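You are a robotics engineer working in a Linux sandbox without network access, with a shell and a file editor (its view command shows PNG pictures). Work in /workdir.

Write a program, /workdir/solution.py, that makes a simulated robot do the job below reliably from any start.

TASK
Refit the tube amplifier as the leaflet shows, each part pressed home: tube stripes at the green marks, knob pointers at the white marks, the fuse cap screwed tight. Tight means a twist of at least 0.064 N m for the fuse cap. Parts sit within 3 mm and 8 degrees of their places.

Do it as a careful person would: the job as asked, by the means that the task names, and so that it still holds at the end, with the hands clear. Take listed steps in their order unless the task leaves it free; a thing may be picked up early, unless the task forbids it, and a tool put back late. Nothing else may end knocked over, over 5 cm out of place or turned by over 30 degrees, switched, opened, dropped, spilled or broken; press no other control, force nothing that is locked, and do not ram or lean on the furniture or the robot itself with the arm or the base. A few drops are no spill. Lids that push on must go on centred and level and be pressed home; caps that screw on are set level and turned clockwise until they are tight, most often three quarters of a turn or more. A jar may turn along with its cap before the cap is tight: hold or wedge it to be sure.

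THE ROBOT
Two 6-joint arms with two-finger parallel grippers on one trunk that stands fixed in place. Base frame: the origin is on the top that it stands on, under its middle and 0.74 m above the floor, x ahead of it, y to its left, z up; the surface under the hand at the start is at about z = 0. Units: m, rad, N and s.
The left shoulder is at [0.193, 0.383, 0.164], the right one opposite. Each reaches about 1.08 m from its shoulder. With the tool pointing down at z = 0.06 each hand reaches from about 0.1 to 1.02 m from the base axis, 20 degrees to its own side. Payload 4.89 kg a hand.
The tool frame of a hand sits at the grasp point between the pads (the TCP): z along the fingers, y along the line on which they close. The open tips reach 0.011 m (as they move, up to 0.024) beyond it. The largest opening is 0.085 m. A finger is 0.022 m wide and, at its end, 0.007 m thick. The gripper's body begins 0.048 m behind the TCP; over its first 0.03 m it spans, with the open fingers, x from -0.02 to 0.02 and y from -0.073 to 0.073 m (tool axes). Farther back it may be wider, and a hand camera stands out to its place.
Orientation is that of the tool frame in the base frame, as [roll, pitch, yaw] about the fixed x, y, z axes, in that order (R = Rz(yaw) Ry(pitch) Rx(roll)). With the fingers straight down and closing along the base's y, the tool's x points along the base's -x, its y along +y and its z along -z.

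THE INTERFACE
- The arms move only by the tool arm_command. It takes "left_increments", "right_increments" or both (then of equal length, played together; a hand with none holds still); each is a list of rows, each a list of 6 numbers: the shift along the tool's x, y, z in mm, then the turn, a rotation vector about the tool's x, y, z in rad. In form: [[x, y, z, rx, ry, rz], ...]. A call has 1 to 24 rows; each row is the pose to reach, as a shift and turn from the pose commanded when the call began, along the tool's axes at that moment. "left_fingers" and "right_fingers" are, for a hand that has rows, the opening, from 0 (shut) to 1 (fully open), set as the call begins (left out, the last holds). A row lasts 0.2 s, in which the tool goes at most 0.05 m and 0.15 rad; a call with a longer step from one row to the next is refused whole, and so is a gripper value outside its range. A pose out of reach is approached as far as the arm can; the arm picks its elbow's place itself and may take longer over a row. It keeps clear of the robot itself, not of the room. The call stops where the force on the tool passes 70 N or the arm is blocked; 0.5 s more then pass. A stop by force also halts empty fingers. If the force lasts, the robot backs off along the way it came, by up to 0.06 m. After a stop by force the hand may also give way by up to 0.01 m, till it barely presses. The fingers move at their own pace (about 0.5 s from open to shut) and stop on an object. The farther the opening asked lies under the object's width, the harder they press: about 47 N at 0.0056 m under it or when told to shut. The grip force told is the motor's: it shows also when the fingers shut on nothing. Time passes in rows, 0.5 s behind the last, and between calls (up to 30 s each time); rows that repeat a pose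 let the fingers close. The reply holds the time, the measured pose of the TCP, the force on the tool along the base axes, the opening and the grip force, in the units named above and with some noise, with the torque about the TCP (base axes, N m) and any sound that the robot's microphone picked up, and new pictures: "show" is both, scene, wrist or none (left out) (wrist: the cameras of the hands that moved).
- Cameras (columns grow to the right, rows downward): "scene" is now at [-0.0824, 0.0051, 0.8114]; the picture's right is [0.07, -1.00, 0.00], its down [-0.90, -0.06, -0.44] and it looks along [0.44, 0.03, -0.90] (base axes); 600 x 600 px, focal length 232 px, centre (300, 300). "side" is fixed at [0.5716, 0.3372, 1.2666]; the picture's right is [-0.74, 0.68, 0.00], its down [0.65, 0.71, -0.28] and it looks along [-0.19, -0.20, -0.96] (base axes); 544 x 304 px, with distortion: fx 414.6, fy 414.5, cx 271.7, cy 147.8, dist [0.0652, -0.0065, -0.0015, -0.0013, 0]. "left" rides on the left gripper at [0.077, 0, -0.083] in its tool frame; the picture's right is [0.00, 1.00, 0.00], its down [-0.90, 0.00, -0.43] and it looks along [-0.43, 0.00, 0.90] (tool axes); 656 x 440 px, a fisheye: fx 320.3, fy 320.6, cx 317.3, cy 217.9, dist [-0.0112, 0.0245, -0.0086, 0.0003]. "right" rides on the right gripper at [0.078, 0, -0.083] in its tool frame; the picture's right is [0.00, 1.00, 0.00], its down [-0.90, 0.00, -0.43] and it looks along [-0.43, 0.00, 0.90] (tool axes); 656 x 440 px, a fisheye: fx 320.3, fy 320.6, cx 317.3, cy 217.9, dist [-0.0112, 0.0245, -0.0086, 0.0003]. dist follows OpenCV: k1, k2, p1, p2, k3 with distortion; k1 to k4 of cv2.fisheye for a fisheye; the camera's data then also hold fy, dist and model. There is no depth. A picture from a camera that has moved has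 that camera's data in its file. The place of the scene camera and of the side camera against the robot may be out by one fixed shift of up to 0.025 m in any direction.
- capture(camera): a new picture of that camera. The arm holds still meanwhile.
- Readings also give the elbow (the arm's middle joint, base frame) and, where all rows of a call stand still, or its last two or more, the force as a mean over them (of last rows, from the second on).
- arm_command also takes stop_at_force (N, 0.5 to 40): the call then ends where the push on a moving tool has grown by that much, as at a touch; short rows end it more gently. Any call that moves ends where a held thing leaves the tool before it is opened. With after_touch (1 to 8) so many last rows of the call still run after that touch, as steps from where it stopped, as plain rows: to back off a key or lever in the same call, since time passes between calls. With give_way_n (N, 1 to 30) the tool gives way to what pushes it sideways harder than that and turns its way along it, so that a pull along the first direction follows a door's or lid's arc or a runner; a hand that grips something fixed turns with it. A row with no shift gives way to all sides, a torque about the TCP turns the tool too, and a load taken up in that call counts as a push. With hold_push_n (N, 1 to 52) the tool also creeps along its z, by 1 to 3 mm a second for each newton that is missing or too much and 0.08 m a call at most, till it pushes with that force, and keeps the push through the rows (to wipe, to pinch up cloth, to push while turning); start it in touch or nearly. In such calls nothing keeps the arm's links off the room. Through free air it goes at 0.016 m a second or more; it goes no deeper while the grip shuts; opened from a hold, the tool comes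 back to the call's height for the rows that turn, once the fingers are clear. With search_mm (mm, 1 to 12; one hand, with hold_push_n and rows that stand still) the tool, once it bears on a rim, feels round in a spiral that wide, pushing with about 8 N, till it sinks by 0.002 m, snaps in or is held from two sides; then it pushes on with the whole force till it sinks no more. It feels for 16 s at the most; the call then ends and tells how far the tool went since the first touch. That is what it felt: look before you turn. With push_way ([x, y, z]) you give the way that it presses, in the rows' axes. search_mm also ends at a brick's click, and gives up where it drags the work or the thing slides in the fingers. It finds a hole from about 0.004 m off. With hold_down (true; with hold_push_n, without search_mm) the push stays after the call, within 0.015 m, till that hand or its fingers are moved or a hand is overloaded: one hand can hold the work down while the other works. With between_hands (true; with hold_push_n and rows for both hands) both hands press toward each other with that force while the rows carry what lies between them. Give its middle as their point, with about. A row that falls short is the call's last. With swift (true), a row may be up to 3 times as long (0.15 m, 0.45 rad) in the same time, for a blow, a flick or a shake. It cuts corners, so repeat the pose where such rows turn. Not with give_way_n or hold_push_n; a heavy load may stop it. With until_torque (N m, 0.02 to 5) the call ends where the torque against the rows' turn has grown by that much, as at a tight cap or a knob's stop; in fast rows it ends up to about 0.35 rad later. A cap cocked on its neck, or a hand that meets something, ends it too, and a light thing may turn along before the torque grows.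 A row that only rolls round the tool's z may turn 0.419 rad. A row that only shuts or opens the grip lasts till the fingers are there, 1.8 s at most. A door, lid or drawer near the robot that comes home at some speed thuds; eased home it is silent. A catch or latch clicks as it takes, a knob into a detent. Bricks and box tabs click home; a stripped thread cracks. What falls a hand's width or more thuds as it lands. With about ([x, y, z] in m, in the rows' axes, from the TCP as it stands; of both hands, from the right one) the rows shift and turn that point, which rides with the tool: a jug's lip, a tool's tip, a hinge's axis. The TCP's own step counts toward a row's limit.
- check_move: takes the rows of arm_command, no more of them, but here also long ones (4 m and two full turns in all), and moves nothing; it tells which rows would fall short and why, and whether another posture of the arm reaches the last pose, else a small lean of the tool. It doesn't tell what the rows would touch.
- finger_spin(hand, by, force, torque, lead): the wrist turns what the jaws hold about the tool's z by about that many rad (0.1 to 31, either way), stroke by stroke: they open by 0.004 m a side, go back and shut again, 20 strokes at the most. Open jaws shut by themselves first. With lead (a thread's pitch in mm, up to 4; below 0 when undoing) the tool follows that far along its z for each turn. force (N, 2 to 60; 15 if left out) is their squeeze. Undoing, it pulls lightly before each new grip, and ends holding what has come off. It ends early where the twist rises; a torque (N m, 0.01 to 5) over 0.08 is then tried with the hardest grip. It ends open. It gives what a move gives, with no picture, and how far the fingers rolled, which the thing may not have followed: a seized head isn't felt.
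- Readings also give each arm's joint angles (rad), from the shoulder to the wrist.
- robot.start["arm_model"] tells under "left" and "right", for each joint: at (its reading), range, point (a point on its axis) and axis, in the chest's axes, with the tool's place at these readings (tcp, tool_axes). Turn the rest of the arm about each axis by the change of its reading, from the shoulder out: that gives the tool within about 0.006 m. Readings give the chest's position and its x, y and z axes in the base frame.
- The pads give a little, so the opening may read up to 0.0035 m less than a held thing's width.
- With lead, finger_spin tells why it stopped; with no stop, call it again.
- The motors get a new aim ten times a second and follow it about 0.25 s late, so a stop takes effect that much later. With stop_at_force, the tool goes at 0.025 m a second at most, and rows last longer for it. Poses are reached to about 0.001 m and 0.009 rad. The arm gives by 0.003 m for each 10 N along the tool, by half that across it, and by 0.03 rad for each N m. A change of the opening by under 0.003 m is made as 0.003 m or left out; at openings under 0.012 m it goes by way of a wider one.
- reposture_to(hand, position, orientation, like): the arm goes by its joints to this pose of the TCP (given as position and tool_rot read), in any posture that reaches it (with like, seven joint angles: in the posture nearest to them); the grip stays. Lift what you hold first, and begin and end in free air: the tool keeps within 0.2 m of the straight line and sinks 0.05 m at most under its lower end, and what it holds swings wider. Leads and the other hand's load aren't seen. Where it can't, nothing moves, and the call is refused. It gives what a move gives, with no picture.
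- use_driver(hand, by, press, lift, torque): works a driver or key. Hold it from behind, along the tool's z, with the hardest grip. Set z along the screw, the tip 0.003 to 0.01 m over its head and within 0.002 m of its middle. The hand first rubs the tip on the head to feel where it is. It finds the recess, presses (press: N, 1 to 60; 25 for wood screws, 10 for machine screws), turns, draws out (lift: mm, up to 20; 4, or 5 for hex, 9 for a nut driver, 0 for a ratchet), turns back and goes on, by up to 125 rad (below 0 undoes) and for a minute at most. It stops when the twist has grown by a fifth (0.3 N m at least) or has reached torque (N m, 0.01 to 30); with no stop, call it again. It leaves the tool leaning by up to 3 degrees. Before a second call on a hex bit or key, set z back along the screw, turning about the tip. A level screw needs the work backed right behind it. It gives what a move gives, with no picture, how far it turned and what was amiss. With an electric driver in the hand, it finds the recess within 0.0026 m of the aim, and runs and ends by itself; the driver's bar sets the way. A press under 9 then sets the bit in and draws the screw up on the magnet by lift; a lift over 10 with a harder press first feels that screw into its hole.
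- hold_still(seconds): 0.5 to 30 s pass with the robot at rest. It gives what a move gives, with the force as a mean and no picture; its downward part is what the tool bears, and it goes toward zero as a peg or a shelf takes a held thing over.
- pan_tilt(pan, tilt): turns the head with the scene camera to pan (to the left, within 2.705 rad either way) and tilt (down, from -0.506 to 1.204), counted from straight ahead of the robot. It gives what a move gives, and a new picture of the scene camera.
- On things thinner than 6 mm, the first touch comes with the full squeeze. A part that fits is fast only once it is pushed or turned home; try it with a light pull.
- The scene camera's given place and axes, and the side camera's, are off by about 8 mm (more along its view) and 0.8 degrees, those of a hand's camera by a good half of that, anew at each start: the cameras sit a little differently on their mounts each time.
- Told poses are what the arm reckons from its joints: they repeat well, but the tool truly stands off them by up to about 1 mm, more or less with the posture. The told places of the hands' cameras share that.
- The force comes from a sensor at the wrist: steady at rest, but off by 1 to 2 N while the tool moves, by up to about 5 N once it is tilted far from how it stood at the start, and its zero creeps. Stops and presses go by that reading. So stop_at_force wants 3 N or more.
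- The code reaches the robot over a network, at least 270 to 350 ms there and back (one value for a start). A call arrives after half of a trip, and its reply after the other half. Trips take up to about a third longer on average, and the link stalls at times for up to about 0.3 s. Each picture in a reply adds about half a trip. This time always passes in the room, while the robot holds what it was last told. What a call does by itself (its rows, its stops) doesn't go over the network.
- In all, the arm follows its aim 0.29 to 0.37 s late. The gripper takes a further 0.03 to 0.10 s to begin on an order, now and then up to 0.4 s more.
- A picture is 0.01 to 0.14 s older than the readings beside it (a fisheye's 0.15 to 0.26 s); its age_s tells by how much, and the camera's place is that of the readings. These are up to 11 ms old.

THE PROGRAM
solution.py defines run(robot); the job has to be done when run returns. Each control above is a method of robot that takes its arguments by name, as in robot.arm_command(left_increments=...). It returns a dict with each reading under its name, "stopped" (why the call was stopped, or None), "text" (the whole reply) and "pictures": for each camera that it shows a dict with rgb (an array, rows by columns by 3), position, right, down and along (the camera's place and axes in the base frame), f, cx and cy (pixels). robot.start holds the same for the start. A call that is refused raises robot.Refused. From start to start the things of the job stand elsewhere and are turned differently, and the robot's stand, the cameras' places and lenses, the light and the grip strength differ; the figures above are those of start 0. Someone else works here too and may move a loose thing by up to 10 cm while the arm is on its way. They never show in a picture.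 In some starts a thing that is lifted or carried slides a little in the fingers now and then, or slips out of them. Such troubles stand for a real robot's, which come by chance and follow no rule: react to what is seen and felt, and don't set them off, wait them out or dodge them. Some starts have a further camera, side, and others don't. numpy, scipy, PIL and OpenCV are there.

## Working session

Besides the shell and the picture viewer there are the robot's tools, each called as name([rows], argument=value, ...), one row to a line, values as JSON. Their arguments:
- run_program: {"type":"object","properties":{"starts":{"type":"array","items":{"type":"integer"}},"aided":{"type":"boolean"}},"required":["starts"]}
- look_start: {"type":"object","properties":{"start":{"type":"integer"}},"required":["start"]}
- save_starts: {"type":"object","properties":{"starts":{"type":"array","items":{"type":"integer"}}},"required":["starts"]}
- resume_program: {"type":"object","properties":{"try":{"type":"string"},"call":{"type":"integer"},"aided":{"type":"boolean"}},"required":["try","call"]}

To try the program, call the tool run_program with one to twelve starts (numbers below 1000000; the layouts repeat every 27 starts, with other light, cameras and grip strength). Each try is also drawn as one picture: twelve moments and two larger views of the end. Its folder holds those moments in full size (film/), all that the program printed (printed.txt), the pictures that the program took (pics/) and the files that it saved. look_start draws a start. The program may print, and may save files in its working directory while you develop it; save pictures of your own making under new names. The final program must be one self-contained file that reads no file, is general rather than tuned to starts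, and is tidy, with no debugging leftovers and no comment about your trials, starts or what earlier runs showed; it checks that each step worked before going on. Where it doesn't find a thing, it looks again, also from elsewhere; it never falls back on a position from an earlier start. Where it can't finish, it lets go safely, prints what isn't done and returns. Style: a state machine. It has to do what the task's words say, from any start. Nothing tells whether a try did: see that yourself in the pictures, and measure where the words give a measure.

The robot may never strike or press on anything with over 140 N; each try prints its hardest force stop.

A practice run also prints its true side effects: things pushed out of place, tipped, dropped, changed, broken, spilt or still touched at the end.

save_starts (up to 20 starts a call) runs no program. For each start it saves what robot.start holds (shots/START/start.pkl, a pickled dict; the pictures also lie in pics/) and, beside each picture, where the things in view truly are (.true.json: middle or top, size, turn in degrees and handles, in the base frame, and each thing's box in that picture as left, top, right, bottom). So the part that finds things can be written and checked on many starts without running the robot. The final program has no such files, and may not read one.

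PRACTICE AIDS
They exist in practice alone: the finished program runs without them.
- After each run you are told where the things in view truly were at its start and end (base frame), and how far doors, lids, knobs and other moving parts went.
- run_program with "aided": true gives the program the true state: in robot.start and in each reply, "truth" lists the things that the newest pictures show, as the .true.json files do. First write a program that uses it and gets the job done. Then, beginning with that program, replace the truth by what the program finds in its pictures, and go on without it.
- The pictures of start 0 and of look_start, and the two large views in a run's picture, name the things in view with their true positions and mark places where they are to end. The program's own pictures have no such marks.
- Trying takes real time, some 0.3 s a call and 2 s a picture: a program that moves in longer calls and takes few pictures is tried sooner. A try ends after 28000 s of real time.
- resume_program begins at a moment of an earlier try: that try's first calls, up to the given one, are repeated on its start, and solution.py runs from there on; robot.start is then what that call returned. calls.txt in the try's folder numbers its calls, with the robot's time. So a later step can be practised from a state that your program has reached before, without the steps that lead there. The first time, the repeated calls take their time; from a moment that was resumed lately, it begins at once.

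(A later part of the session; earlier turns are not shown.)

```bash
cd /workdir; wc -l src/*; cat dev/build.sh; cat src/l_job.py
```

```text
   154 src/a_geometry.py
   166 src/b_solids.py
   127 src/c_parts.py
   149 src/d_camera.py
   116 src/e_amp.py
   367 src/f_fit.py
   116 src/g_find.py
   156 src/h_bench.py
   101 src/i_room.py
   324 src/j_plan.py
   147 src/k_arms.py
   495 src/l_job.py
  2418 total
#!/bin/bash
# build.sh [final | extra python lines for the wrapper]
cd /workdir
if [ "$1" = final ]; then cat src/*.py > solution.py; else (cat src/*.py dev/hook.py; echo "$1") > solution.py; fi
python -c "import ast;ast.parse(open('solution.py').read())"; python -m pyflakes solution.py 2>/dev/null | head; wc -l solution.py


# ---------------------------------------------------------------- the job

# Where the right hand looks from in a survey, as TCP, heading in degrees and tilt; the left hand mirrors them.
# The first ones lie over the amplifier and serve to calibrate the camera.
SURVEY_VIEWS = [((0.36, -0.01, 0.26), 0, 0.2), ((0.5, -0.02, 0.36), 0, 0.0), ((0.45, -0.03, 0.33), 170, 0.1), ((0.36, 0.1, 0.29), 90, 0.15),
                ((0.35, -0.15, 0.3), 90, 0.15), ((0.26, -0.14, 0.3), 0, 0.15), ((0.12, 0.18, 0.28), 0, 0.1), ((0.2, -0.17, 0.3), 160, 0.15),
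                ((0.36, -0.42, 0.32), 90, 0.2), ((0.52, -0.32, 0.33), 0, 0.1), ((0.31, -0.34, 0.32), 0, 0.2), ((0.4, -0.5, 0.32), -60, 0.2)]
CALIBRATION_VIEWS = 6
HOVER_Z = {**{kind: z + 0.012 for kind, z in MOUTH_Z.items()}, "shield can": 0.14, "fuse cap": 0.1}
# The push under which a part finds into its seat, how deep it then is at least, and the pushes that take it home.
LEAD_IN = {**dict.fromkeys(SEATS, 14), "capacitor": 25, "fuse": 6, "fuse cap": 6}
ENTERED = {**dict.fromkeys(SEATS, 4 * MM), "fuse cap": 3 * MM}
GRIP_PUSHES, TOP_PUSHES = {**dict.fromkeys(SEATS, (25, 35)), "knob": (24,), "fuse": ()}, (38, 52)
# What is tried after one, two and three failures at a seat: a shift along the camera's heading, and a turn.
TRIMS = [(0.0, 0.0), (0.0, 0.0), (1.2 * MM, 0.07), (-1.2 * MM, -0.07)]
CERTAIN = 0.3
TIGHT_TWIST, LEAST_TURN, MOST_TURN = 0.1, 4.5, 25.0
FAILURES_PER_PICK, STEPS_PER_PART = 5, 150


class State(Enum):
    SURVEY = auto()
    CHOOSE = auto()
    INSPECT = auto()
    NUDGE = auto()
    PICK = auto()
    ASSESS = auto()
    PASS_OVER = auto()
    SET_DOWN = auto()
    ALIGN = auto()
    ENTER = auto()
    PRESS = auto()
    TAMP = auto()
    SCREW = auto()
    UNSCREW = auto()
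    RELEASE = auto()
    RECOVER = auto()
    FINISH = auto()


class Job:
    """The state machine.  Each state is a method that does one step and returns the next state."""

    def __init__(self, robot):
        self.arms, self.bench = Arms(robot), Bench(None)
        self.planner = Planner(self.bench)
        self.random, self.trails = np.random.default_rng(0), dict.fromkeys(HANDS, ())
        self.part, self.views, self.angles = None, [], []
        self.surveys = self.steps = self.failures = self.stalls = 0
        self.needs_survey = True

    def run(self):
        state = State.CHOOSE
        while state is not State.FINISH and self.steps < STEPS_PER_PART:
            self.steps += 1
            state = self.step(state)
        self.finish()

    def step(self, state):
        """Do one step.  A fit that breaks down on a poor picture counts as a setback like any other."""
        try:
            return getattr(self, state.name.lower())()
        except (Setback, ValueError) as setback:
            print(f"Setback: {setback}.")
            if isinstance(setback, OutOfReach):
                self.planner.avoid(setback.pose)
            if isinstance(setback, Dropped):
                self.note_fall(setback.kind)
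            self.failures += 1
            return State.RECOVER

    @property
    def kind(self):
        """The kind of part that the leaflet asks for next, or None."""
        return next((kind for kind, seats in SEATS.items() if (kind, seats[-1]) not in self.bench.fitted), None)

    @property
    def holder(self):
        return next((hand for hand in HANDS if self.arms.load[hand]), None)

    # ------------------------------------------------------------ moving about

    def rise(self, hand):
        pose = self.arms.pose(hand)
        lifted = self.planner.lifted(pose, self.arms.load[hand])
        if lifted is not pose and self.arms.line(lifted, 0.02):
            raise Setback(f"the {hand} hand could not rise")

    def cross(self, hand, joints, opening=None):
        """Take an arm to a posture through free air."""
        arms = self.arms
        points = carried_points(max(arms.pose(hand).opening, opening or 0), arms.load[hand])
        surroundings = Obstacles(self.planner.solids() + arms.solids(other(hand)))
        route = find_route(hand, arms.joints(hand), joints, points, surroundings, self.trails[hand], self.random)
        if route is None:
            raise OutOfReach(poses_at(hand, joints)[0])
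        self.trails[hand] = route[::-1]
        arms.follow(hand, route, None if arms.load[hand] else opening)

    def rest(self, hand, postures):
        """Take an arm to the first of these postures, unless it is in one of them."""
        if all(np.abs(self.arms.joints(hand) - posture).max() > 0.1 for posture in postures):
            self.rise(hand)
            self.cross(hand, postures[0])

    def travel(self, goal, *beyond):
        """Take a hand to a pose: up out of the clutter, across and down.  The other arm makes way for it and the poses beyond."""
        if goal.joints is None:
            raise OutOfReach(goal)
        above = self.planner.lifted(goal, self.arms.load[goal.hand])
        self.rise(goal.hand)
        self.rest(other(goal.hand), list(self.planner.clear_rests(above, goal, *beyond)) or REST_POSTURES[-1:])
        self.cross(goal.hand, above.joints, goal.opening)
        if above is not goal:
            self.arms.approach(goal)

    # ------------------------------------------------------------ looking

    def look_around(self, hand):
        views = []
        for place, angle, tilt in SURVEY_VIEWS:
            jitter = self.random.uniform(-1, 1, 4) * (0.03, 0.03, 0.01, 0.5) * (self.surveys > 1)
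            pose = Pose(hand, (place + jitter[:3]) * MIRROR[hand], facing((np.radians(angle) + jitter[3]) * MIRROR[hand][1], tilt))
            if self.planner.can_reach(self.planner.obstacles(), pose):
                self.travel(pose)
                views.append(self.arms.look(hand))
        return views

    def calibrate(self, views):
        """Calibrate both cameras on the empty amplifier, and find it."""
        frames = []
        for hand, camera in self.arms.cameras.items():
            camera.mount, frame, count, scatter = calibrate(views[hand][:CALIBRATION_VIEWS], find_amplifier(views[hand][0]))
            if count < 20 or scatter > 0.5:
                raise Setback(f"the {hand} camera did not make out the amplifier")
            for view in views[hand]:
                view.set_mount(camera.mount)
            camera.table_tint = table_tint(views[hand])
            frames.append(frame)
        self.bench.amplifier = Frame(np.mean([frame.origin for frame in frames], 0), np.mean([frame.angle for frame in frames]))

    def find_amplifier_again(self, views, least):
        """Refine the amplifier's frame by at least so many sightings of its landmarks.  If it was moved, go by its deck first."""
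        known = self.bench.amplifier
        frame, count = locate(views, known, 6 * MM, known.origin)
        if count < least:
            frame = fit_plate(views, "deck", DECK_CORNERS, known, 0.06, 0.2)[0]
            frame, count = locate(views, frame, 8 * MM, frame.origin)
        if count >= least:
            self.bench.amplifier = frame

    def lose_track(self):
        """Note that the chosen part is not where it was thought to be."""
        self.bench.loose.remove(self.part)
        self.bench.mistakes.append(self.part)

    def note_fall(self, kind):
        """Note that a part of this kind may now lie anywhere."""
        self.bench.fallen.add(kind)
        self.needs_survey = True

    def sight(self, hand):
        """Look at the chosen part and refine its pose.  Returns whether it is still as it was; if it is gone, look for it nearby."""
        bench, part, view = self.bench, self.part, self.arms.look(hand)
        in_sight = bench.sight_of(part)
        seen = refit(part, [view], 3 * MM, in_sight, part.kind in TWO_ENDED and part.certainty < CERTAIN)
        if part.kind in SHORT:
            seen = fit_posture(seen, [view], in_sight)
        if seen.score < 0.55 * bench.least_score(seen):
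            self.lose_track()
            bench.find_flat([view], TableMap([view], 0.015, bench.large_solids()), 2)
            self.needs_survey = bench.missing(part.kind) > 0
            return False
        self.views = (self.views if gap(seen.middle, part.middle) < 3 * MM else []) + [view]
        if len(self.views) > 1:
            seen = refit(seen, self.views, MM, in_sight)
        self.part = bench.loose[bench.loose.index(part)] = read_details(seen, view, in_sight)
        return self.part.is_on_end == part.is_on_end

    def measure(self, hand, views):
        """Find out how a hand's load sits in its fingers.  Returns the load in the base frame."""
        pose = self.arms.pose(hand)
        part = fit_held(self.arms.carried(hand), pose, views)
        for view in views:
            part = read_details(part, view)
        self.arms.load[hand] = part.relative(pose)
        return part

    # ------------------------------------------------------------ working at a seat

    def placing(self, z):
        """The pose that holds the load over its seat, with its foot at this height."""
        shift, swing = TRIMS[self.stalls % len(TRIMS)]
        foot = self.bench.seat(self.kind, z) + shift * level(self.angles[0])
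        return placing(self.holder, self.arms.load[self.holder], foot, self.angles[0] + swing * (self.kind in MARK_HEADING))

    def depth(self):
        """How far the load's foot is below the mouth of its seat."""
        return self.bench.seat(self.kind, MOUTH_Z[self.kind])[2] - self.arms.carried(self.holder).at(0.0)[2]

    def regrip_cap(self, angle):
        """Take the cap on its holder anew, at this heading.  Returns the twist that the wrist reads while the fingers are open."""
        arms, hand = self.arms, self.holder
        cap = standing(self.kind, self.bench.seat(self.kind, 0.0), max(arms.carried(hand).at(0.0)[2], HOME_Z[self.kind]))
        arms.let_go(hand, RELEASE_SPARE)
        arms.line(top_grip(hand, cap, level(angle)))
        slack = arms.twist(hand)
        arms.grip(hand, cap)
        return slack

    def turn_cap(self, angle):
        """Turn the cap clockwise by this angle under a light push.  Returns the twist that the wrist then reads."""
        arms, hand = self.arms, self.holder
        arms.push(hand, 4, [arms.pose(hand).rolled(share * angle) for share in (0.5, 1.0)])
        return arms.twist(hand)

    def note_fitted(self, hand):
        self.bench.fitted.append((self.kind, self.bench.next_seat(self.kind)))
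        self.steps = 0
        self.planner.avoided.clear()
        self.rise(hand)

    # ------------------------------------------------------------ the states

    def survey(self):
        """Look over the whole table with both hands, and find the amplifier and the parts."""
        self.surveys += 1
        self.steps += 18
        views = {hand: self.look_around(hand) for hand in HANDS[::-1]}
        if self.bench.amplifier is None:
            self.calibrate(views)
        else:
            self.find_amplifier_again(views["left"] + views["right"], 6)
        self.bench.survey(views["left"] + views["right"])
        self.needs_survey = False
        return State.CHOOSE

    def choose(self):
        """Choose what is in the way on the amplifier, or else the part of the next kind that is easiest to grip."""
        bench = self.bench
        if self.kind is None:
            return State.FINISH
        parts = list(filter(bench.on_amplifier, bench.loose)) or [part for part in bench.loose if part.kind == self.kind]
        if self.needs_survey or not parts:
            return State.SURVEY
        self.part = cheapest([(1.0, part) for part in parts], lambda part: np.clip(self.planner.grip(part, part)[1] - 1, 0, 100))[0]
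        return State.INSPECT

    def inspect(self):
        """Look closely at the chosen part: where it is, where its mark points, and which end is its top."""
        kind, along, self.views = self.part.kind, heading(self.part.axis), []
        if self.part.is_on_end:
            ways = [(0.0, -0.1)] + [(angle, -0.2) for angle in (2.1, -2.1) if kind in TUBES]
        elif kind in TUBES:
            ways = [(along + np.pi / 2, -0.55), (along - np.pi / 2, -0.55)]
        else:
            ways = [(along, -0.3), (along + np.pi, -0.3)]
        for angle, tilt in ways:
            if self.views and (self.part.mark is not None or self.part.certainty > CERTAIN):
                break
            pose = self.planner.viewpoint(self.part, angle, tilt, self.bench.sight_of(self.part))
            if pose is not None:
                self.travel(pose)
                if not self.sight(pose.hand):
                    return State.CHOOSE
        return State.PICK

    def nudge(self):
        """Push a part out of a gap where the fingers have no room, or else clear a neighbour away."""
        bench, part = self.bench, self.part
        push = None if part.is_on_end else self.planner.nudge(part)
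        if push is None:
            for neighbour in sorted(bench.loose, key=lambda thing: gap(thing.middle, part.middle)):
                if neighbour is not part and gap(neighbour.middle, part.middle) < 0.15 and self.planner.grip(neighbour, neighbour)[0]:
                    self.part = neighbour
                    return State.INSPECT
            bench.mistakes.append(part)
            print(f"There is no way to grip the {part.kind}.")
            return State.SURVEY
        first, last, pushed = push
        self.travel(first, last)
        self.arms.line(last, 4 * MM, stop_at_force=6)
        reached = self.arms.pose(first.hand)
        self.arms.line(reached.shifted(6 * MM * unit(first.position - last.position)))
        self.part = bench.loose[bench.loose.index(part)] = replace(pushed, middle=pushed.middle + (reached.position - last.position) * (1, 1, 0))
        return State.INSPECT

    def pick(self):
        """Take a last look from just over the part, grip it and lift it."""
        planned = self.part
        grip = self.planner.grip(planned, planned)[0]
        if grip is None:
            return State.NUDGE
        self.travel(grip.backed(APPROACH), grip)
        if not self.sight(grip.hand):
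            return State.CHOOSE
        adjusted = following(grip, planned, self.part)
        if self.part.axis @ planned.axis < 0 or not adjusted.is_near(grip, 5 * MM):
            return State.PICK
        try:
            self.arms.approach(adjusted)
            self.arms.grip(grip.hand, self.part)
        except Setback:
            self.lose_track()
            self.note_fall(self.part.kind)
            self.planner.avoid(grip)
            raise
        self.bench.loose.remove(self.part)
        self.failures = self.stalls = 0
        self.rise(grip.hand)
        return State.ASSESS

    def assess(self):
        """Decide by how the load sits whether it can go to its seat or has to be gripped anew."""
        hand = self.holder
        if hangs(self.arms.load[hand]):
            self.measure(hand, [self.arms.look(hand)])
        load = self.arms.load[hand]
        if load.kind != self.kind or self.failures >= FAILURES_PER_PICK:
            return State.SET_DOWN
        if not hangs(load):
            return State.PASS_OVER if can_take_over(load) else State.SET_DOWN
        if self.planner.seating(hand, load, self.planner.obstacles()):
            return State.ALIGN
        self.failures += 1
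        return State.PASS_OVER if load.kind in SIDE_GRIPS else State.SET_DOWN

    def pass_over(self):
        """Pass the load to the other hand: from a grip at its side to one at its top, or back."""
        arms, giver, taker = self.arms, self.holder, other(self.holder)
        meeting = self.planner.meeting(giver, arms.load[giver])
        if meeting is None:
            return State.SET_DOWN
        holding, grip = meeting
        if not arms.pose(giver).is_near(holding, 0.01):
            self.travel(holding)
        self.rise(taker)
        self.cross(taker, grip.backed(STAND_OFF).joints, grip.opening)
        expected = arms.carried(giver)
        part = self.measure(giver, [arms.look(giver), arms.look(taker)])
        if part.axis @ expected.axis < 0.98:
            return State.ASSESS
        if hangs(arms.load[giver]):
            grip = side_grip(taker, part, grip.axes[:, 2])
        else:
            grip = self.planner.taking(arms.pose(giver), part, part.marked_side if part.kind in TUBES else grip.axes[:, 0])
            if grip is None:
                return State.SET_DOWN
        self.cross(taker, grip.backed(STAND_OFF).joints, grip.opening)
        arms.approach(grip)
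        arms.grip(taker, part)
        arms.let_go(giver, SPARES[0])
        arms.line(arms.pose(giver).backed(STAND_OFF), 0.02)
        return State.ASSESS

    def set_down(self):
        """Put the load where it can be gripped in a better way."""
        arms, hand = self.arms, self.holder
        setting = self.planner.setting_down(hand, arms.load[hand], arms.pose(hand).position)
        if setting is None:
            raise Setback(f"there is no place for the {arms.load[hand].kind}")
        pose, part = setting
        self.travel(pose.shifted(0.025 * Z), pose)
        arms.line(pose.shifted(-2 * MM * Z), 2 * MM, stop_at_force=5)
        self.bench.loose.append(part)
        self.planner.avoided.clear()
        arms.let_go(hand, SPARES[0])
        arms.line(arms.pose(hand).backed(APPROACH), 0.02)
        return State.CHOOSE

    def align(self):
        """Check where the amplifier stands, hold the load over its seat and measure both in the same picture."""
        arms, bench, hand = self.arms, self.bench, self.holder
        overview = self.planner.overview(hand, arms.load[hand])
        if overview:
            self.travel(overview)
            self.find_amplifier_again([arms.look(hand)], 2)
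        self.angles = self.planner.seating(hand, arms.load[hand], self.planner.obstacles())
        if not self.angles:
            return State.ASSESS
        self.travel(self.placing(HOVER_Z[self.kind]), self.placing(RELEASE_Z[self.kind]))
        view = arms.look(hand)
        bench.amplifier = locate([view], bench.amplifier, 3 * MM, bench.seat(self.kind, 0.0))[0]
        self.measure(hand, [view])
        self.angles = self.planner.seating(hand, arms.load[hand], self.planner.obstacles())
        return State.ENTER if self.angles else State.ASSESS

    def enter(self):
        """Lower the load till it bears on something.  One that touches early has slid down in the fingers."""
        arms, hand, kind = self.arms, self.holder, self.kind
        arms.snaps = 0
        arms.approach(self.placing(HOVER_Z[kind] - 4 * MM))
        if kind == "shield can":
            arms.approach(self.placing(MOUTH_Z[kind] + 8 * MM))
        arms.line(self.placing(RELEASE_Z[kind] - (0 if kind == "fuse" else 2 * MM)), 2 * MM, stop_at_force=5)
        if self.depth() < -MM:
            arms.load[hand].middle += self.depth() * arms.load[hand].axis
        return State.PRESS

    def press(self):
        """Press the load home, feeling for the way in if it rests on the rim."""
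        arms, hand, kind = self.arms, self.holder, self.kind
        if self.depth() < ENTERED[kind]:
            arms.push(hand, LEAD_IN[kind])
        if self.depth() < ENTERED[kind] and kind != "capacitor":
            arms.push(hand, max(LEAD_IN[kind], 8), search_mm=3)
        if self.depth() < ENTERED[kind] and not arms.snaps:
            self.stalls += 1
            raise Setback(f"the {kind} did not go into its seat")
        if kind == "fuse cap":
            return State.SCREW
        return State.RELEASE if arms.press(hand, GRIP_PUSHES[kind]) else State.TAMP

    def tamp(self):
        """Let the part go in its seat, press on its top with shut fingers, and feel whether it is home."""
        arms, hand, kind = self.arms, self.holder, self.kind
        top = self.bench.seat(kind, HOME_Z[kind] + SHAPES[kind].length)
        home = Pose(hand, top, frame_about(-Z, arms.pose(hand).axes[:, 0])).backed(finger_reach(0.0))
        arms.let_go(hand, RELEASE_SPARE)
        arms.line(home.shifted(0.028 * Z), 0.01)
        arms.set_fingers(hand, 0.0)
        arms.line(home.shifted(-6 * MM * Z), 2 * MM, stop_at_force=4)
        snapped = arms.press(hand, (5,) if kind == "fuse" else TOP_PUSHES)
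        excess = arms.pose(hand).position[2] - home.position[2]
        arms.line(home.shifted(0.028 * Z), 0.01)
        if snapped or -4 * MM < excess < 2 * MM:
            self.note_fitted(hand)
            return State.CHOOSE
        if excess > 0:
            self.bench.loose.append(standing(kind, top, HOME_Z[kind] + excess))
        else:
            self.note_fall(kind)
        raise Setback(f"the {kind} is not home")

    def screw(self):
        """Turn the cap clockwise, step by step, till it takes the twist of a tight cap twice in a row.  One that binds too soon is cocked."""
        slacks, turned = [], 0.0
        while turned < MOST_TURN:
            slacks.append(self.regrip_cap(self.angles[0]))
            for step in -np.diff(self.angles):
                turned += step
                if all(self.turn_cap(angle) > np.median(slacks) + TIGHT_TWIST for angle in (step, 0.07)):
                    return State.RELEASE if turned > LEAST_TURN else State.UNSCREW
        return State.UNSCREW

    def unscrew(self):
        """Undo the cap till a light pull lifts it off.  If it stays fast, let it go and stop."""
        arms, hand = self.arms, self.holder
        for _ in range(int(MOST_TURN / np.ptp(self.angles))):
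            if not arms.line(arms.pose(hand).shifted(0.015 * Z), 2 * MM, stop_at_force=4):
                raise Setback("the fuse cap did not take the thread")
            self.regrip_cap(self.angles[-1])
            for step in np.diff(self.angles):
                self.turn_cap(step)
        arms.let_go(hand, RELEASE_SPARE)
        return State.FINISH

    def release(self):
        """Let the fitted part go and lift the hand clear of it."""
        hand = self.holder
        self.arms.let_go(hand, RELEASE_SPARE)
        self.note_fitted(hand)
        return State.CHOOSE

    def recover(self):
        """Get the hands clear after a setback, and go on from what they hold."""
        arms = self.arms
        for hand in HANDS:
            pose = arms.pose(hand)
            surroundings = Obstacles(self.planner.solids() + arms.solids(other(hand)))
            if not arms.load[hand] and surroundings.room(pose.points(20), 0.02) < 0.015 and pose.backed(APPROACH).joints is not None:
                arms.line(pose.backed(APPROACH), 0.02)
        if self.holder:
            self.rise(self.holder)
            return State.ASSESS
        return State.CHOOSE

    def finish(self):
        """Put down what is still held, take both arms away, and say what is not done."""
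        for _ in range(3):
            if self.holder:
                self.step(State.SET_DOWN)
        for hand in HANDS:
            try:
                self.rest(hand, REST_POSTURES)
            except Setback as setback:
                print(f"Setback: {setback}.")
        left = [kind for kind, seats in SEATS.items() for seat in seats if (kind, seat) not in self.bench.fitted]
        print(f"Not fitted: {', '.join(left)}." if left else "The amplifier is refitted.")


def run(robot):
    Job(robot).run()
```

```bash
cd /workdir; cat src/j_plan.py
```

```text
# ---------------------------------------------------------------- planning

# How far over a part's foot the TCP lies when the part hangs from the fingers, and where they may take it from the side.
TOP_GRIP = {"brown tube": 0.084, "black tube": 0.088, "red tube": 0.068, "capacitor": 0.062, "shield can": 0.077,
            "fuse": 0.0435, "fuse cap": 0.0355, "knob": 0.03}
SIDE_GRIPS = {"brown tube": (25, 45, 70), "black tube": (42, 34, 26, 50, 58, 66, 74, 82), "red tube": (22, 30, 38, 46, 54),
              "capacitor": (16, 10, 22, 30, 38, 46, 52), "shield can": (28, 20, 12, 36, 46, 56, 68), "fuse": (5, 12)}
MARK_HEADING = {"knob": 0.0, **dict.fromkeys(TUBES, np.pi)}
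STRIPE_IN_VIEW, TURN_STEP = np.radians(50), np.radians(14)
SPARES = (16 * MM, 11 * MM, 7 * MM)
RELEASE_SPARE, APPROACH, STAND_OFF = 7 * MM, 0.04, 0.06
ROOMY, TIGHT, FLOOR_CLEARANCE, DETOUR = 6 * MM, 1.2 * MM, 3.2 * MM, 5.0
MOST_TILT = np.radians(45)
MEETING_PLACES = np.array([(0.31, 0.0, 0.31), (0.27, 0.0, 0.33), (0.35, 0.0, 0.35)])
FLOOR = Frame(np.zeros(3), 0.0).box((-1000, -1500, -100), (1500, 1500, -3))
UNSURVEYED = [Frame(np.zeros(3), 0.0).box(*corners) for corners in (((280, -700, 0), (900, 700, 190)), ((610, -700, 0), (900, 700, 280)))]


def cheapest(options, extra_cost):
    """Of pairs (cost, option), the option that costs least once its extra cost is added, and that total."""
    best, least = None, np.inf
    for cost, option in sorted(options, key=lambda pair: pair[0]):
        if cost >= least:
            break
        total = cost + extra_cost(option)
        if total < least:
            best, least = option, total
    return best, least


def crowding(obstacles, *poses):
    """What it costs to bring a gripper so near to the obstacles; infinite where it would touch them."""
    for pitch, pose in product((20, 7), poses):
        if obstacles.room(pose.points(pitch), TIGHT) < TIGHT:
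            return np.inf
    return 3 * (1 - min(obstacles.room(pose.points(7), ROOMY) for pose in poses) / ROOMY) ** 2


def hangs(load):
    """Whether a load points out of the fingers, foot first."""
    return load.axis[2] < -0.9


def mark_in_view(load):
    """Whether the hand's camera sees the mark of a hanging load."""
    return load.mark is not None and (load.kind == "knob" or abs(heading(load.mark)) < STRIPE_IN_VIEW)


def top_grip(hand, part, toward, spare=0.0, tilt=0.0):
    """A grip along a part's axis, with the camera on the side toward this direction."""
    pose = Pose(hand, part.at(TOP_GRIP[part.kind]), frame_about(-part.axis, toward) @ turn(Y, tilt))
    return replace(pose, opening=grip_width(part.relative(pose)) + spare)


def side_grip(hand, part, way):
    """A grip across a part near its foot, with the fingers pointing this way and the camera beyond the foot."""
    pose = Pose(hand, part.at(SIDE_GRIPS[part.kind][0] * MM), frame_about(way, -part.axis)).backed(6 * MM)
    return replace(pose, opening=grip_width(part.relative(pose)) + SPARES[0])


def carrying(hand, load, part, way):
    """The pose that holds a load where this part is.  The camera of a hanging load, or else the fingers, point this way."""
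    axes = frame_about(part.axis, way) @ frame_about(load.axis, X if hangs(load) else Z).T
    return Pose(hand, part.middle - axes @ load.middle, axes, grip_width(load))


def placing(hand, load, foot, angle):
    """The pose that holds a load upright with its foot at this point and its mark, or else the camera, toward this heading."""
    axes = turn(Z, angle) @ frame_about(load.axis, X if load.mark is None else load.mark).T
    return Pose(hand, foot - axes @ load.at(0.0), axes, grip_width(load))


def following(pose, before, after):
    """A pose that was planned for a part, carried along to where the part is now."""
    swing = Rotation.from_rotvec(np.cross(before.axis, after.axis)).as_matrix()
    return replace(pose, position=after.middle + swing @ (pose.position - before.middle), axes=swing @ pose.axes)


def top_grips(part):
    """Ways to grip a standing part, each with its cost."""
    best = np.pi if part.mark is None else heading(part.mark) + np.pi - MARK_HEADING[part.kind]
    return [(0.4 * abs(off) + 0.4 * rank + 5 * abs(tilt), top_grip(hand, part, level(best + off), spare, tilt))
            for hand, off, (rank, spare), tilt in product(HANDS, np.radians(np.arange(-180, 180, 10)), enumerate(SPARES), (0, 0.17, -0.17, 0.35, -0.35))]


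def side_grips(part):
    """Ways to grip a lying part, each with its cost.  The camera is best on the side of the foot."""
    grips, (clearance, deepest) = [], (1.5 * MM, 23 * MM) if part.kind == "fuse" else (FLOOR_CLEARANCE, 17.5 * MM)
    for (order, height), flip, tilt, lean in product(enumerate(SIDE_GRIPS[part.kind]), (0, 1), np.radians([0, 15, -15, 30, -30, 45, -45]),
                                                     np.radians([0, 7, -7, 14, -14])):
        pose = Pose(None, part.at(height * MM), turn(part.axis, lean) @ facing(heading(part.axis) + flip * np.pi, tilt))
        width = grip_width(part.relative(pose.backed(0.01)))
        for rank, spare in enumerate(SPARES):
            lowest = pose(np.array(list(product((-11 * MM, 11 * MM), (width + spare) / 2 * np.array([-1, 1]) + (-7 * MM, 7 * MM), [finger_reach(width)]))))
            depth = max(6 * MM, (part.floor + clearance - lowest[:, 2].min()) / -pose.axes[2, 2])
            if depth < deepest:
                cost = 0.1 * order + 0.8 * flip + abs(tilt) + 3 * abs(lean) + 0.4 * rank
                grips += [(cost, replace(pose.backed(depth), hand=hand, opening=width + spare)) for hand in HANDS]
    return grips


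def slanted_grips(part):
    """Ways to grip a short part that has toppled, each with its cost.  The fingers slant toward its foot, to swing it upright later."""
    shape, grips = part.shape, []
    widest = part.middle + shape.heights[shape.radii == shape.radius].mean() * part.axis
    angles = np.radians(np.arange(0, 360, 20)) if part.is_on_end else [heading(part.axis)]
    for angle, flip, share in product(angles, (0, 1), (1.0, 0.8, 0.6)):
        side = 1 - 2 * flip
        axes = facing(angle + flip * np.pi, side * share * MOST_TILT)
        lowest = axes @ (-side * 11 * MM, 0, finger_reach(2 * shape.radius))
        grips += [(3 * (1 - share) + 0.4 * rank, Pose(hand, at_height(widest, part.floor + FLOOR_CLEARANCE) - lowest, axes, 2 * shape.radius + spare))
                  for hand, (rank, spare) in product(HANDS, enumerate(SPARES))]
    return grips


def grips_on(part):
    if part.is_upright:
        return top_grips(part)
    return slanted_grips(part) if part.kind in SHORT else side_grips(part)


def rises_for_setting_down(load):
    """How steeply a load is put down: upright if it hangs, as nearly so as the hand can tilt if it is short, or else lying."""
    if hangs(load):
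        return [np.pi / 2]
    if load.kind in SHORT:
        return [min(np.pi / 2, elevation(-load.axis) + share * MOST_TILT) for share in (1.0, 0.75)]
    return [load.shape.resting_rise]


def can_take_over(load):
    """Whether a grip from the side leaves the other hand room at the part's top."""
    holder, taker = Pose(None, np.zeros(3), np.eye(3), grip_width(load) + RELEASE_SPARE), top_grip(None, load, Z, SPARES[0])
    return load.kind not in SHORT and crowding(Obstacles(holder.boxes()), taker, taker.backed(APPROACH)) < 1


class Planner:
    """Chooses poses for the hands that the arms can reach and that keep clear of what is on the bench."""

    def __init__(self, bench):
        self.bench, self.avoided = bench, []
        self.resting = {hand: [Obstacles(link_solids(hand, joints) + poses_at(hand, joints)[0].boxes()) for joints in REST_POSTURES] for hand in HANDS}

    def avoid(self, pose):
        """Keep away from a pose that did not work out."""
        if pose.joints is not None:
            self.avoided.append(pose)

    def solids(self, leave_out=None):
        if self.bench.rack is None:
            return UNSURVEYED + POST + [FLOOR]
        return self.bench.solids(leave_out) + [FLOOR, self.bench.amplifier.box((450, -1500, 0), (600, 1500, 1500))]

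    def obstacles(self, leave_out=None):
        return Obstacles(self.solids(leave_out))

    def clear_rests(self, *poses):
        """The rest postures in which the other arm keeps clear of these poses."""
        hand, joints = poses[0].hand, np.array([pose.joints for pose in poses])
        points = np.array([pose.points(20) for pose in poses])
        return (posture for posture, arm in zip(REST_POSTURES, self.resting[other(hand)])
                if min(arm.room(points, 1.0), arm.link_room(hand, joints, 1.0).min()) > TRAVEL_MARGIN)

    def can_reach(self, obstacles, *poses):
        if any(pose.joints is None for pose in poses):
            return False
        hand, joints = poses[0].hand, np.array([pose.joints for pose in poses])
        return (all(failed.hand != hand or np.abs(joints - failed.joints).max(1).min() > 0.25 for failed in self.avoided)
                and self_room(hand, joints).min() > SELF_MARGIN / 3 and obstacles.link_room(hand, joints, ROOMY).min() > 0
                and any(True for _ in self.clear_rests(*poses)))

    def cost(self, obstacles, *poses):
        """What it costs to go to these poses of one hand; infinite where it can't."""
        if poses[0].joints is None:
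            return np.inf
        cost = crowding(obstacles, *poses)
        if cost == np.inf or not self.can_reach(obstacles, *poses, poses[-1].shifted(0.05 * Z)):
            return np.inf
        hand, joints = poses[0].hand, np.array([pose.joints for pose in poses])
        return cost + max(0.0, 1.5 * (poses[0].position * MIRROR[hand])[1]) + max(0.0, 200 * (SELF_MARGIN - self_room(hand, joints).min()))

    def lifted(self, pose, load):
        """The lowest pose over this one from which the hand can travel."""
        obstacles, points = self.obstacles(), carried_points(pose.opening, load)
        for _ in range(12):
            higher = pose.shifted(0.02 * Z)
            if obstacles.room(pose(points), 1.5 * TRAVEL_MARGIN) > TRAVEL_MARGIN or higher.joints is None:
                break
            pose = higher
        return pose

    def viewpoint(self, part, angle, tilt, in_sight):
        """A pose from which a camera looks closely at a part, about toward this heading, or None."""
        obstacles, options = self.obstacles(), []
        for hand, off, distance, steeper in product(HANDS, np.radians(np.arange(-180, 180, 20)), (0.18, 0.22, 0.27, 0.33), (0.0, 0.25, 0.5)):
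            axes = facing(angle + off, tilt + steeper)
            pose = Pose(hand, part.middle - axes @ (CAMERA_PLACE + distance * CAMERA_AXES[:, 2]), axes)
            options.append((abs(off) + 6 * distance + steeper, pose))
        targets = np.array([part.at(share * part.shape.length) for share in (0.2, 0.5, 0.8)]) + 0.5 * part.shape.radius * Z

        def extra_cost(pose):
            if obstacles.room(pose.points(20), 0.016) < 0.015:
                return np.inf
            return self.cost(obstacles, pose) + 2 * (1 - in_sight(targets, pose(CAMERA_PLACE)).mean())

        return cheapest(options, extra_cost)[0]

    def overview(self, hand, load):
        """A pose from which the camera sees the amplifier's landmarks past the load, or None."""
        obstacles, amplifier, options = self.obstacles(), self.bench.amplifier, []
        side = 0.6 * amplifier.local(self.bench.seat(load.kind, 0.0))[1]
        for x, off in product((-0.02, 0.03, 0.08), np.radians([0, 25, -25, 50, -50])):
            pose = Pose(hand, amplifier([x, side, 0.2]), facing(amplifier.angle + off, 0.15), grip_width(load))
            options.append((abs(off) + 10 * x, self.lifted(pose, load)))
        return cheapest(options, lambda pose: self.cost(obstacles, pose))[0]

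    def grip(self, part, leave_out):
        """The best grip on a loose part, or None, and its cost.  A grip that doesn't lead on to the seat costs a detour."""
        obstacles = self.obstacles(leave_out)

        def extra_cost(pose):
            cost, load = self.cost(obstacles, pose, pose.backed(APPROACH / 2), pose.backed(APPROACH)), part.relative(pose)
            if cost == np.inf or (self.seating(pose.hand, load, obstacles) if hangs(load) else can_take_over(load)):
                return cost
            return cost + DETOUR

        return cheapest(grips_on(part), extra_cost)

    def seating_cost(self, hand, load, angle, obstacles):
        pose = placing(hand, load, self.bench.seat(load.kind, RELEASE_Z[load.kind]), angle).opened(RELEASE_SPARE)
        return self.cost(obstacles, pose, pose.shifted(0.05 * Z))

    def seating(self, hand, load, obstacles):
        """The headings for placing a load on its seat, or an empty list.  A cap has several, through which it turns clockwise."""
        ahead = self.bench.amplifier.angle
        if load.kind == "fuse cap":
            angles = ahead - np.radians(np.arange(0, 720, 5))
            loads = load, replace(load, middle=(TOP_GRIP[load.kind] - load.shape.length / 2) * Z, axis=-Z)
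            free = np.tile([all(self.seating_cost(hand, held, angle, obstacles) < 1.5 for held in loads) for angle in angles[:72]], 2)
            arcs = [angles[run][:24] for run in ndimage.find_objects(ndimage.label(free)[0])]
            arc = max(arcs, key=lambda arc: min(len(arc), 20) - np.cos(arc[0] - ahead), default=[])
            return list(np.linspace(arc[0], arc[-1], int(np.ptp(arc) / TURN_STEP) + 2)) if len(arc) > 3 else []
        if load.kind not in MARK_HEADING:
            options = [(0.5 * abs(off), ahead + np.pi + off) for off in np.radians(np.arange(-180, 180, 10))]
        else:
            options = [(0.0, ahead + MARK_HEADING[load.kind])] if mark_in_view(load) else []
        best = cheapest(options, lambda angle: self.seating_cost(hand, load, angle, obstacles))[0]
        return [] if best is None else [best]

    def meeting(self, hand, load):
        """The pose in which a hand holds its load out and the one in which the other hand would take it, or None.

        The hands form a V: the part slants up toward the one at its top, and the other points down at its side."""
        obstacles, toward = self.obstacles(), MIRROR[hand][1] * (-Y if hangs(load) else Y)
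        axis, way = unit(toward + Z), unit(toward - Z)
        for place in MEETING_PLACES:
            part = Part(load.kind, place - load.shape.length / 2 * axis, axis)
            holding = carrying(hand, load, part, way)
            taking = side_grip(other(hand), part, way) if hangs(load) else top_grip(other(hand), part, way, SPARES[0])
            if all(self.can_reach(obstacles, pose, pose.backed(STAND_OFF)) and crowding(obstacles, pose) == 0 for pose in (holding, taking)):
                return holding, taking
        return None

    def taking(self, holder, part, toward):
        """The grip on the top of a part that the holder holds out, with the camera as near to this side as there is room for."""
        obstacles = Obstacles(holder.opened(RELEASE_SPARE).boxes() + link_solids(holder.hand, holder.joints))
        best = top_grip(other(holder.hand), part, toward, SPARES[0])
        options = [(abs(off), best.rolled(off)) for off in np.radians(np.arange(-180, 180, 10))]

        def extra_cost(pose):
            way = [pose.backed(share * STAND_OFF) for share in (0, 0.5, 1)]
            return crowding(obstacles, *way) if self.can_reach(obstacles, *way) else np.inf

        return cheapest(options, extra_cost)[0]

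    def setting_down(self, hand, load, near):
        """A pose that puts a load in a free hole of the rack or on a bare patch of the table near a point, and the part there; or None."""
        bench, obstacles, toppled = self.bench, self.obstacles(), load.kind in SHORT and not hangs(load)
        if hangs(load) and load.kind in RACK_FLOOR:
            places, floor = [(0.0, hole) for hole in bench.free_holes()], RACK_FLOOR[load.kind]
        else:
            points = table_points(0.02, MAP_STEP)[::12, ::12]
            bare = (ndimage.distance_transform_edt(bench.bare & bench.top) * MAP_STEP)[::12, ::12]
            room = np.minimum(Obstacles(bench.solids()).distances(points, 0.12), bare + 0.03)
            places, floor = [(20 * (0.12 - clear) + 6 * gap(point, near) + 20 * max(0.0, 0.18 - point[0]), point)
                             for point, clear in zip(points.reshape(-1, 3), room.ravel()) if clear > load.shape.length / 2 + 0.02], 0.0
        options, places = [], sorted(places, key=lambda pair: pair[0])[:150]
        for angle, (rank, rise) in product(np.radians(np.arange(-180, 180, 45)), enumerate(rises_for_setting_down(load))):
            part = settled(load.kind, np.zeros(3), floor, rising(angle, rise))
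            pose = carrying(hand, load, part, -level(angle) if hangs(load) else level(angle) - Z)
            lift = max(0.0, MM - pose.points(7)[:, 2].min())
            for (cost, place), drop in product(places, (lift, lift + 0.01, lift + 0.025)):
                there = pose.shifted(at_height(place, 0.0))
                left = standing(load.kind, place, floor) if toppled else load.moved(there)
                options.append((cost + 0.1 * abs(angle) + rank + 800 * drop - 700 * lift, (there.shifted(drop * Z), left)))

        def extra_cost(option):
            pose, part = option[0].opened(SPARES[0]), option[1]
            if self.cost(obstacles, pose, pose.backed(APPROACH)) > 2:
                return np.inf
            return 0.0 if toppled else 1.0 * (self.grip(part, None)[1] > DETOUR)

        return cheapest(options, extra_cost)[0]

    def nudge(self, part):
        """The first and last pose of shut fingers that push a lying part lengthwise to where it can be gripped, and the part there."""
        obstacles = self.obstacles(part)
        body = np.vstack([solid.skin() for solid in part.solids()])
        for distance, skew, end in product(np.arange(0.02, 0.17, 0.02), np.radians([0, 6, -6, 14, -14, 22, -22]), (-1, 1)):
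            way = level(heading(end * part.axis) + skew)
            passed = body + np.linspace(0, distance, 9)[:, None, None] * way
            pushed = replace(part, middle=part.middle + distance * way)
            if obstacles.room(passed[passed[..., 2] > 2 * MM], MM) < -3 * MM or not read_map(self.bench.top, pushed.middle):
                continue
            behind = at_height(part.middle - (part.shape.length / 2 + 0.019) * way, 8 * MM)
            options = [(2 * abs(lean) + abs(rake), Pose(hand, behind, turn(np.cross(Z, way), rake) @ facing(heading(way) + side, lean), 0.0).backed(finger_reach(0.0)))
                       for hand, side, lean, rake in product(HANDS, (np.pi / 2, -np.pi / 2), np.radians(np.arange(-30, 31, 6)), np.radians([0, -15, -30]))]
            stroke = lambda first: [first.shifted(share * (distance + 0.01) * way) for share in np.linspace(0, 1, 5)]
            first = cheapest(options, lambda pose: self.cost(obstacles, *stroke(pose)))[0]
            if first and self.grip(pushed, part)[0]:
                return first, stroke(first)[-1], pushed
        return None
```

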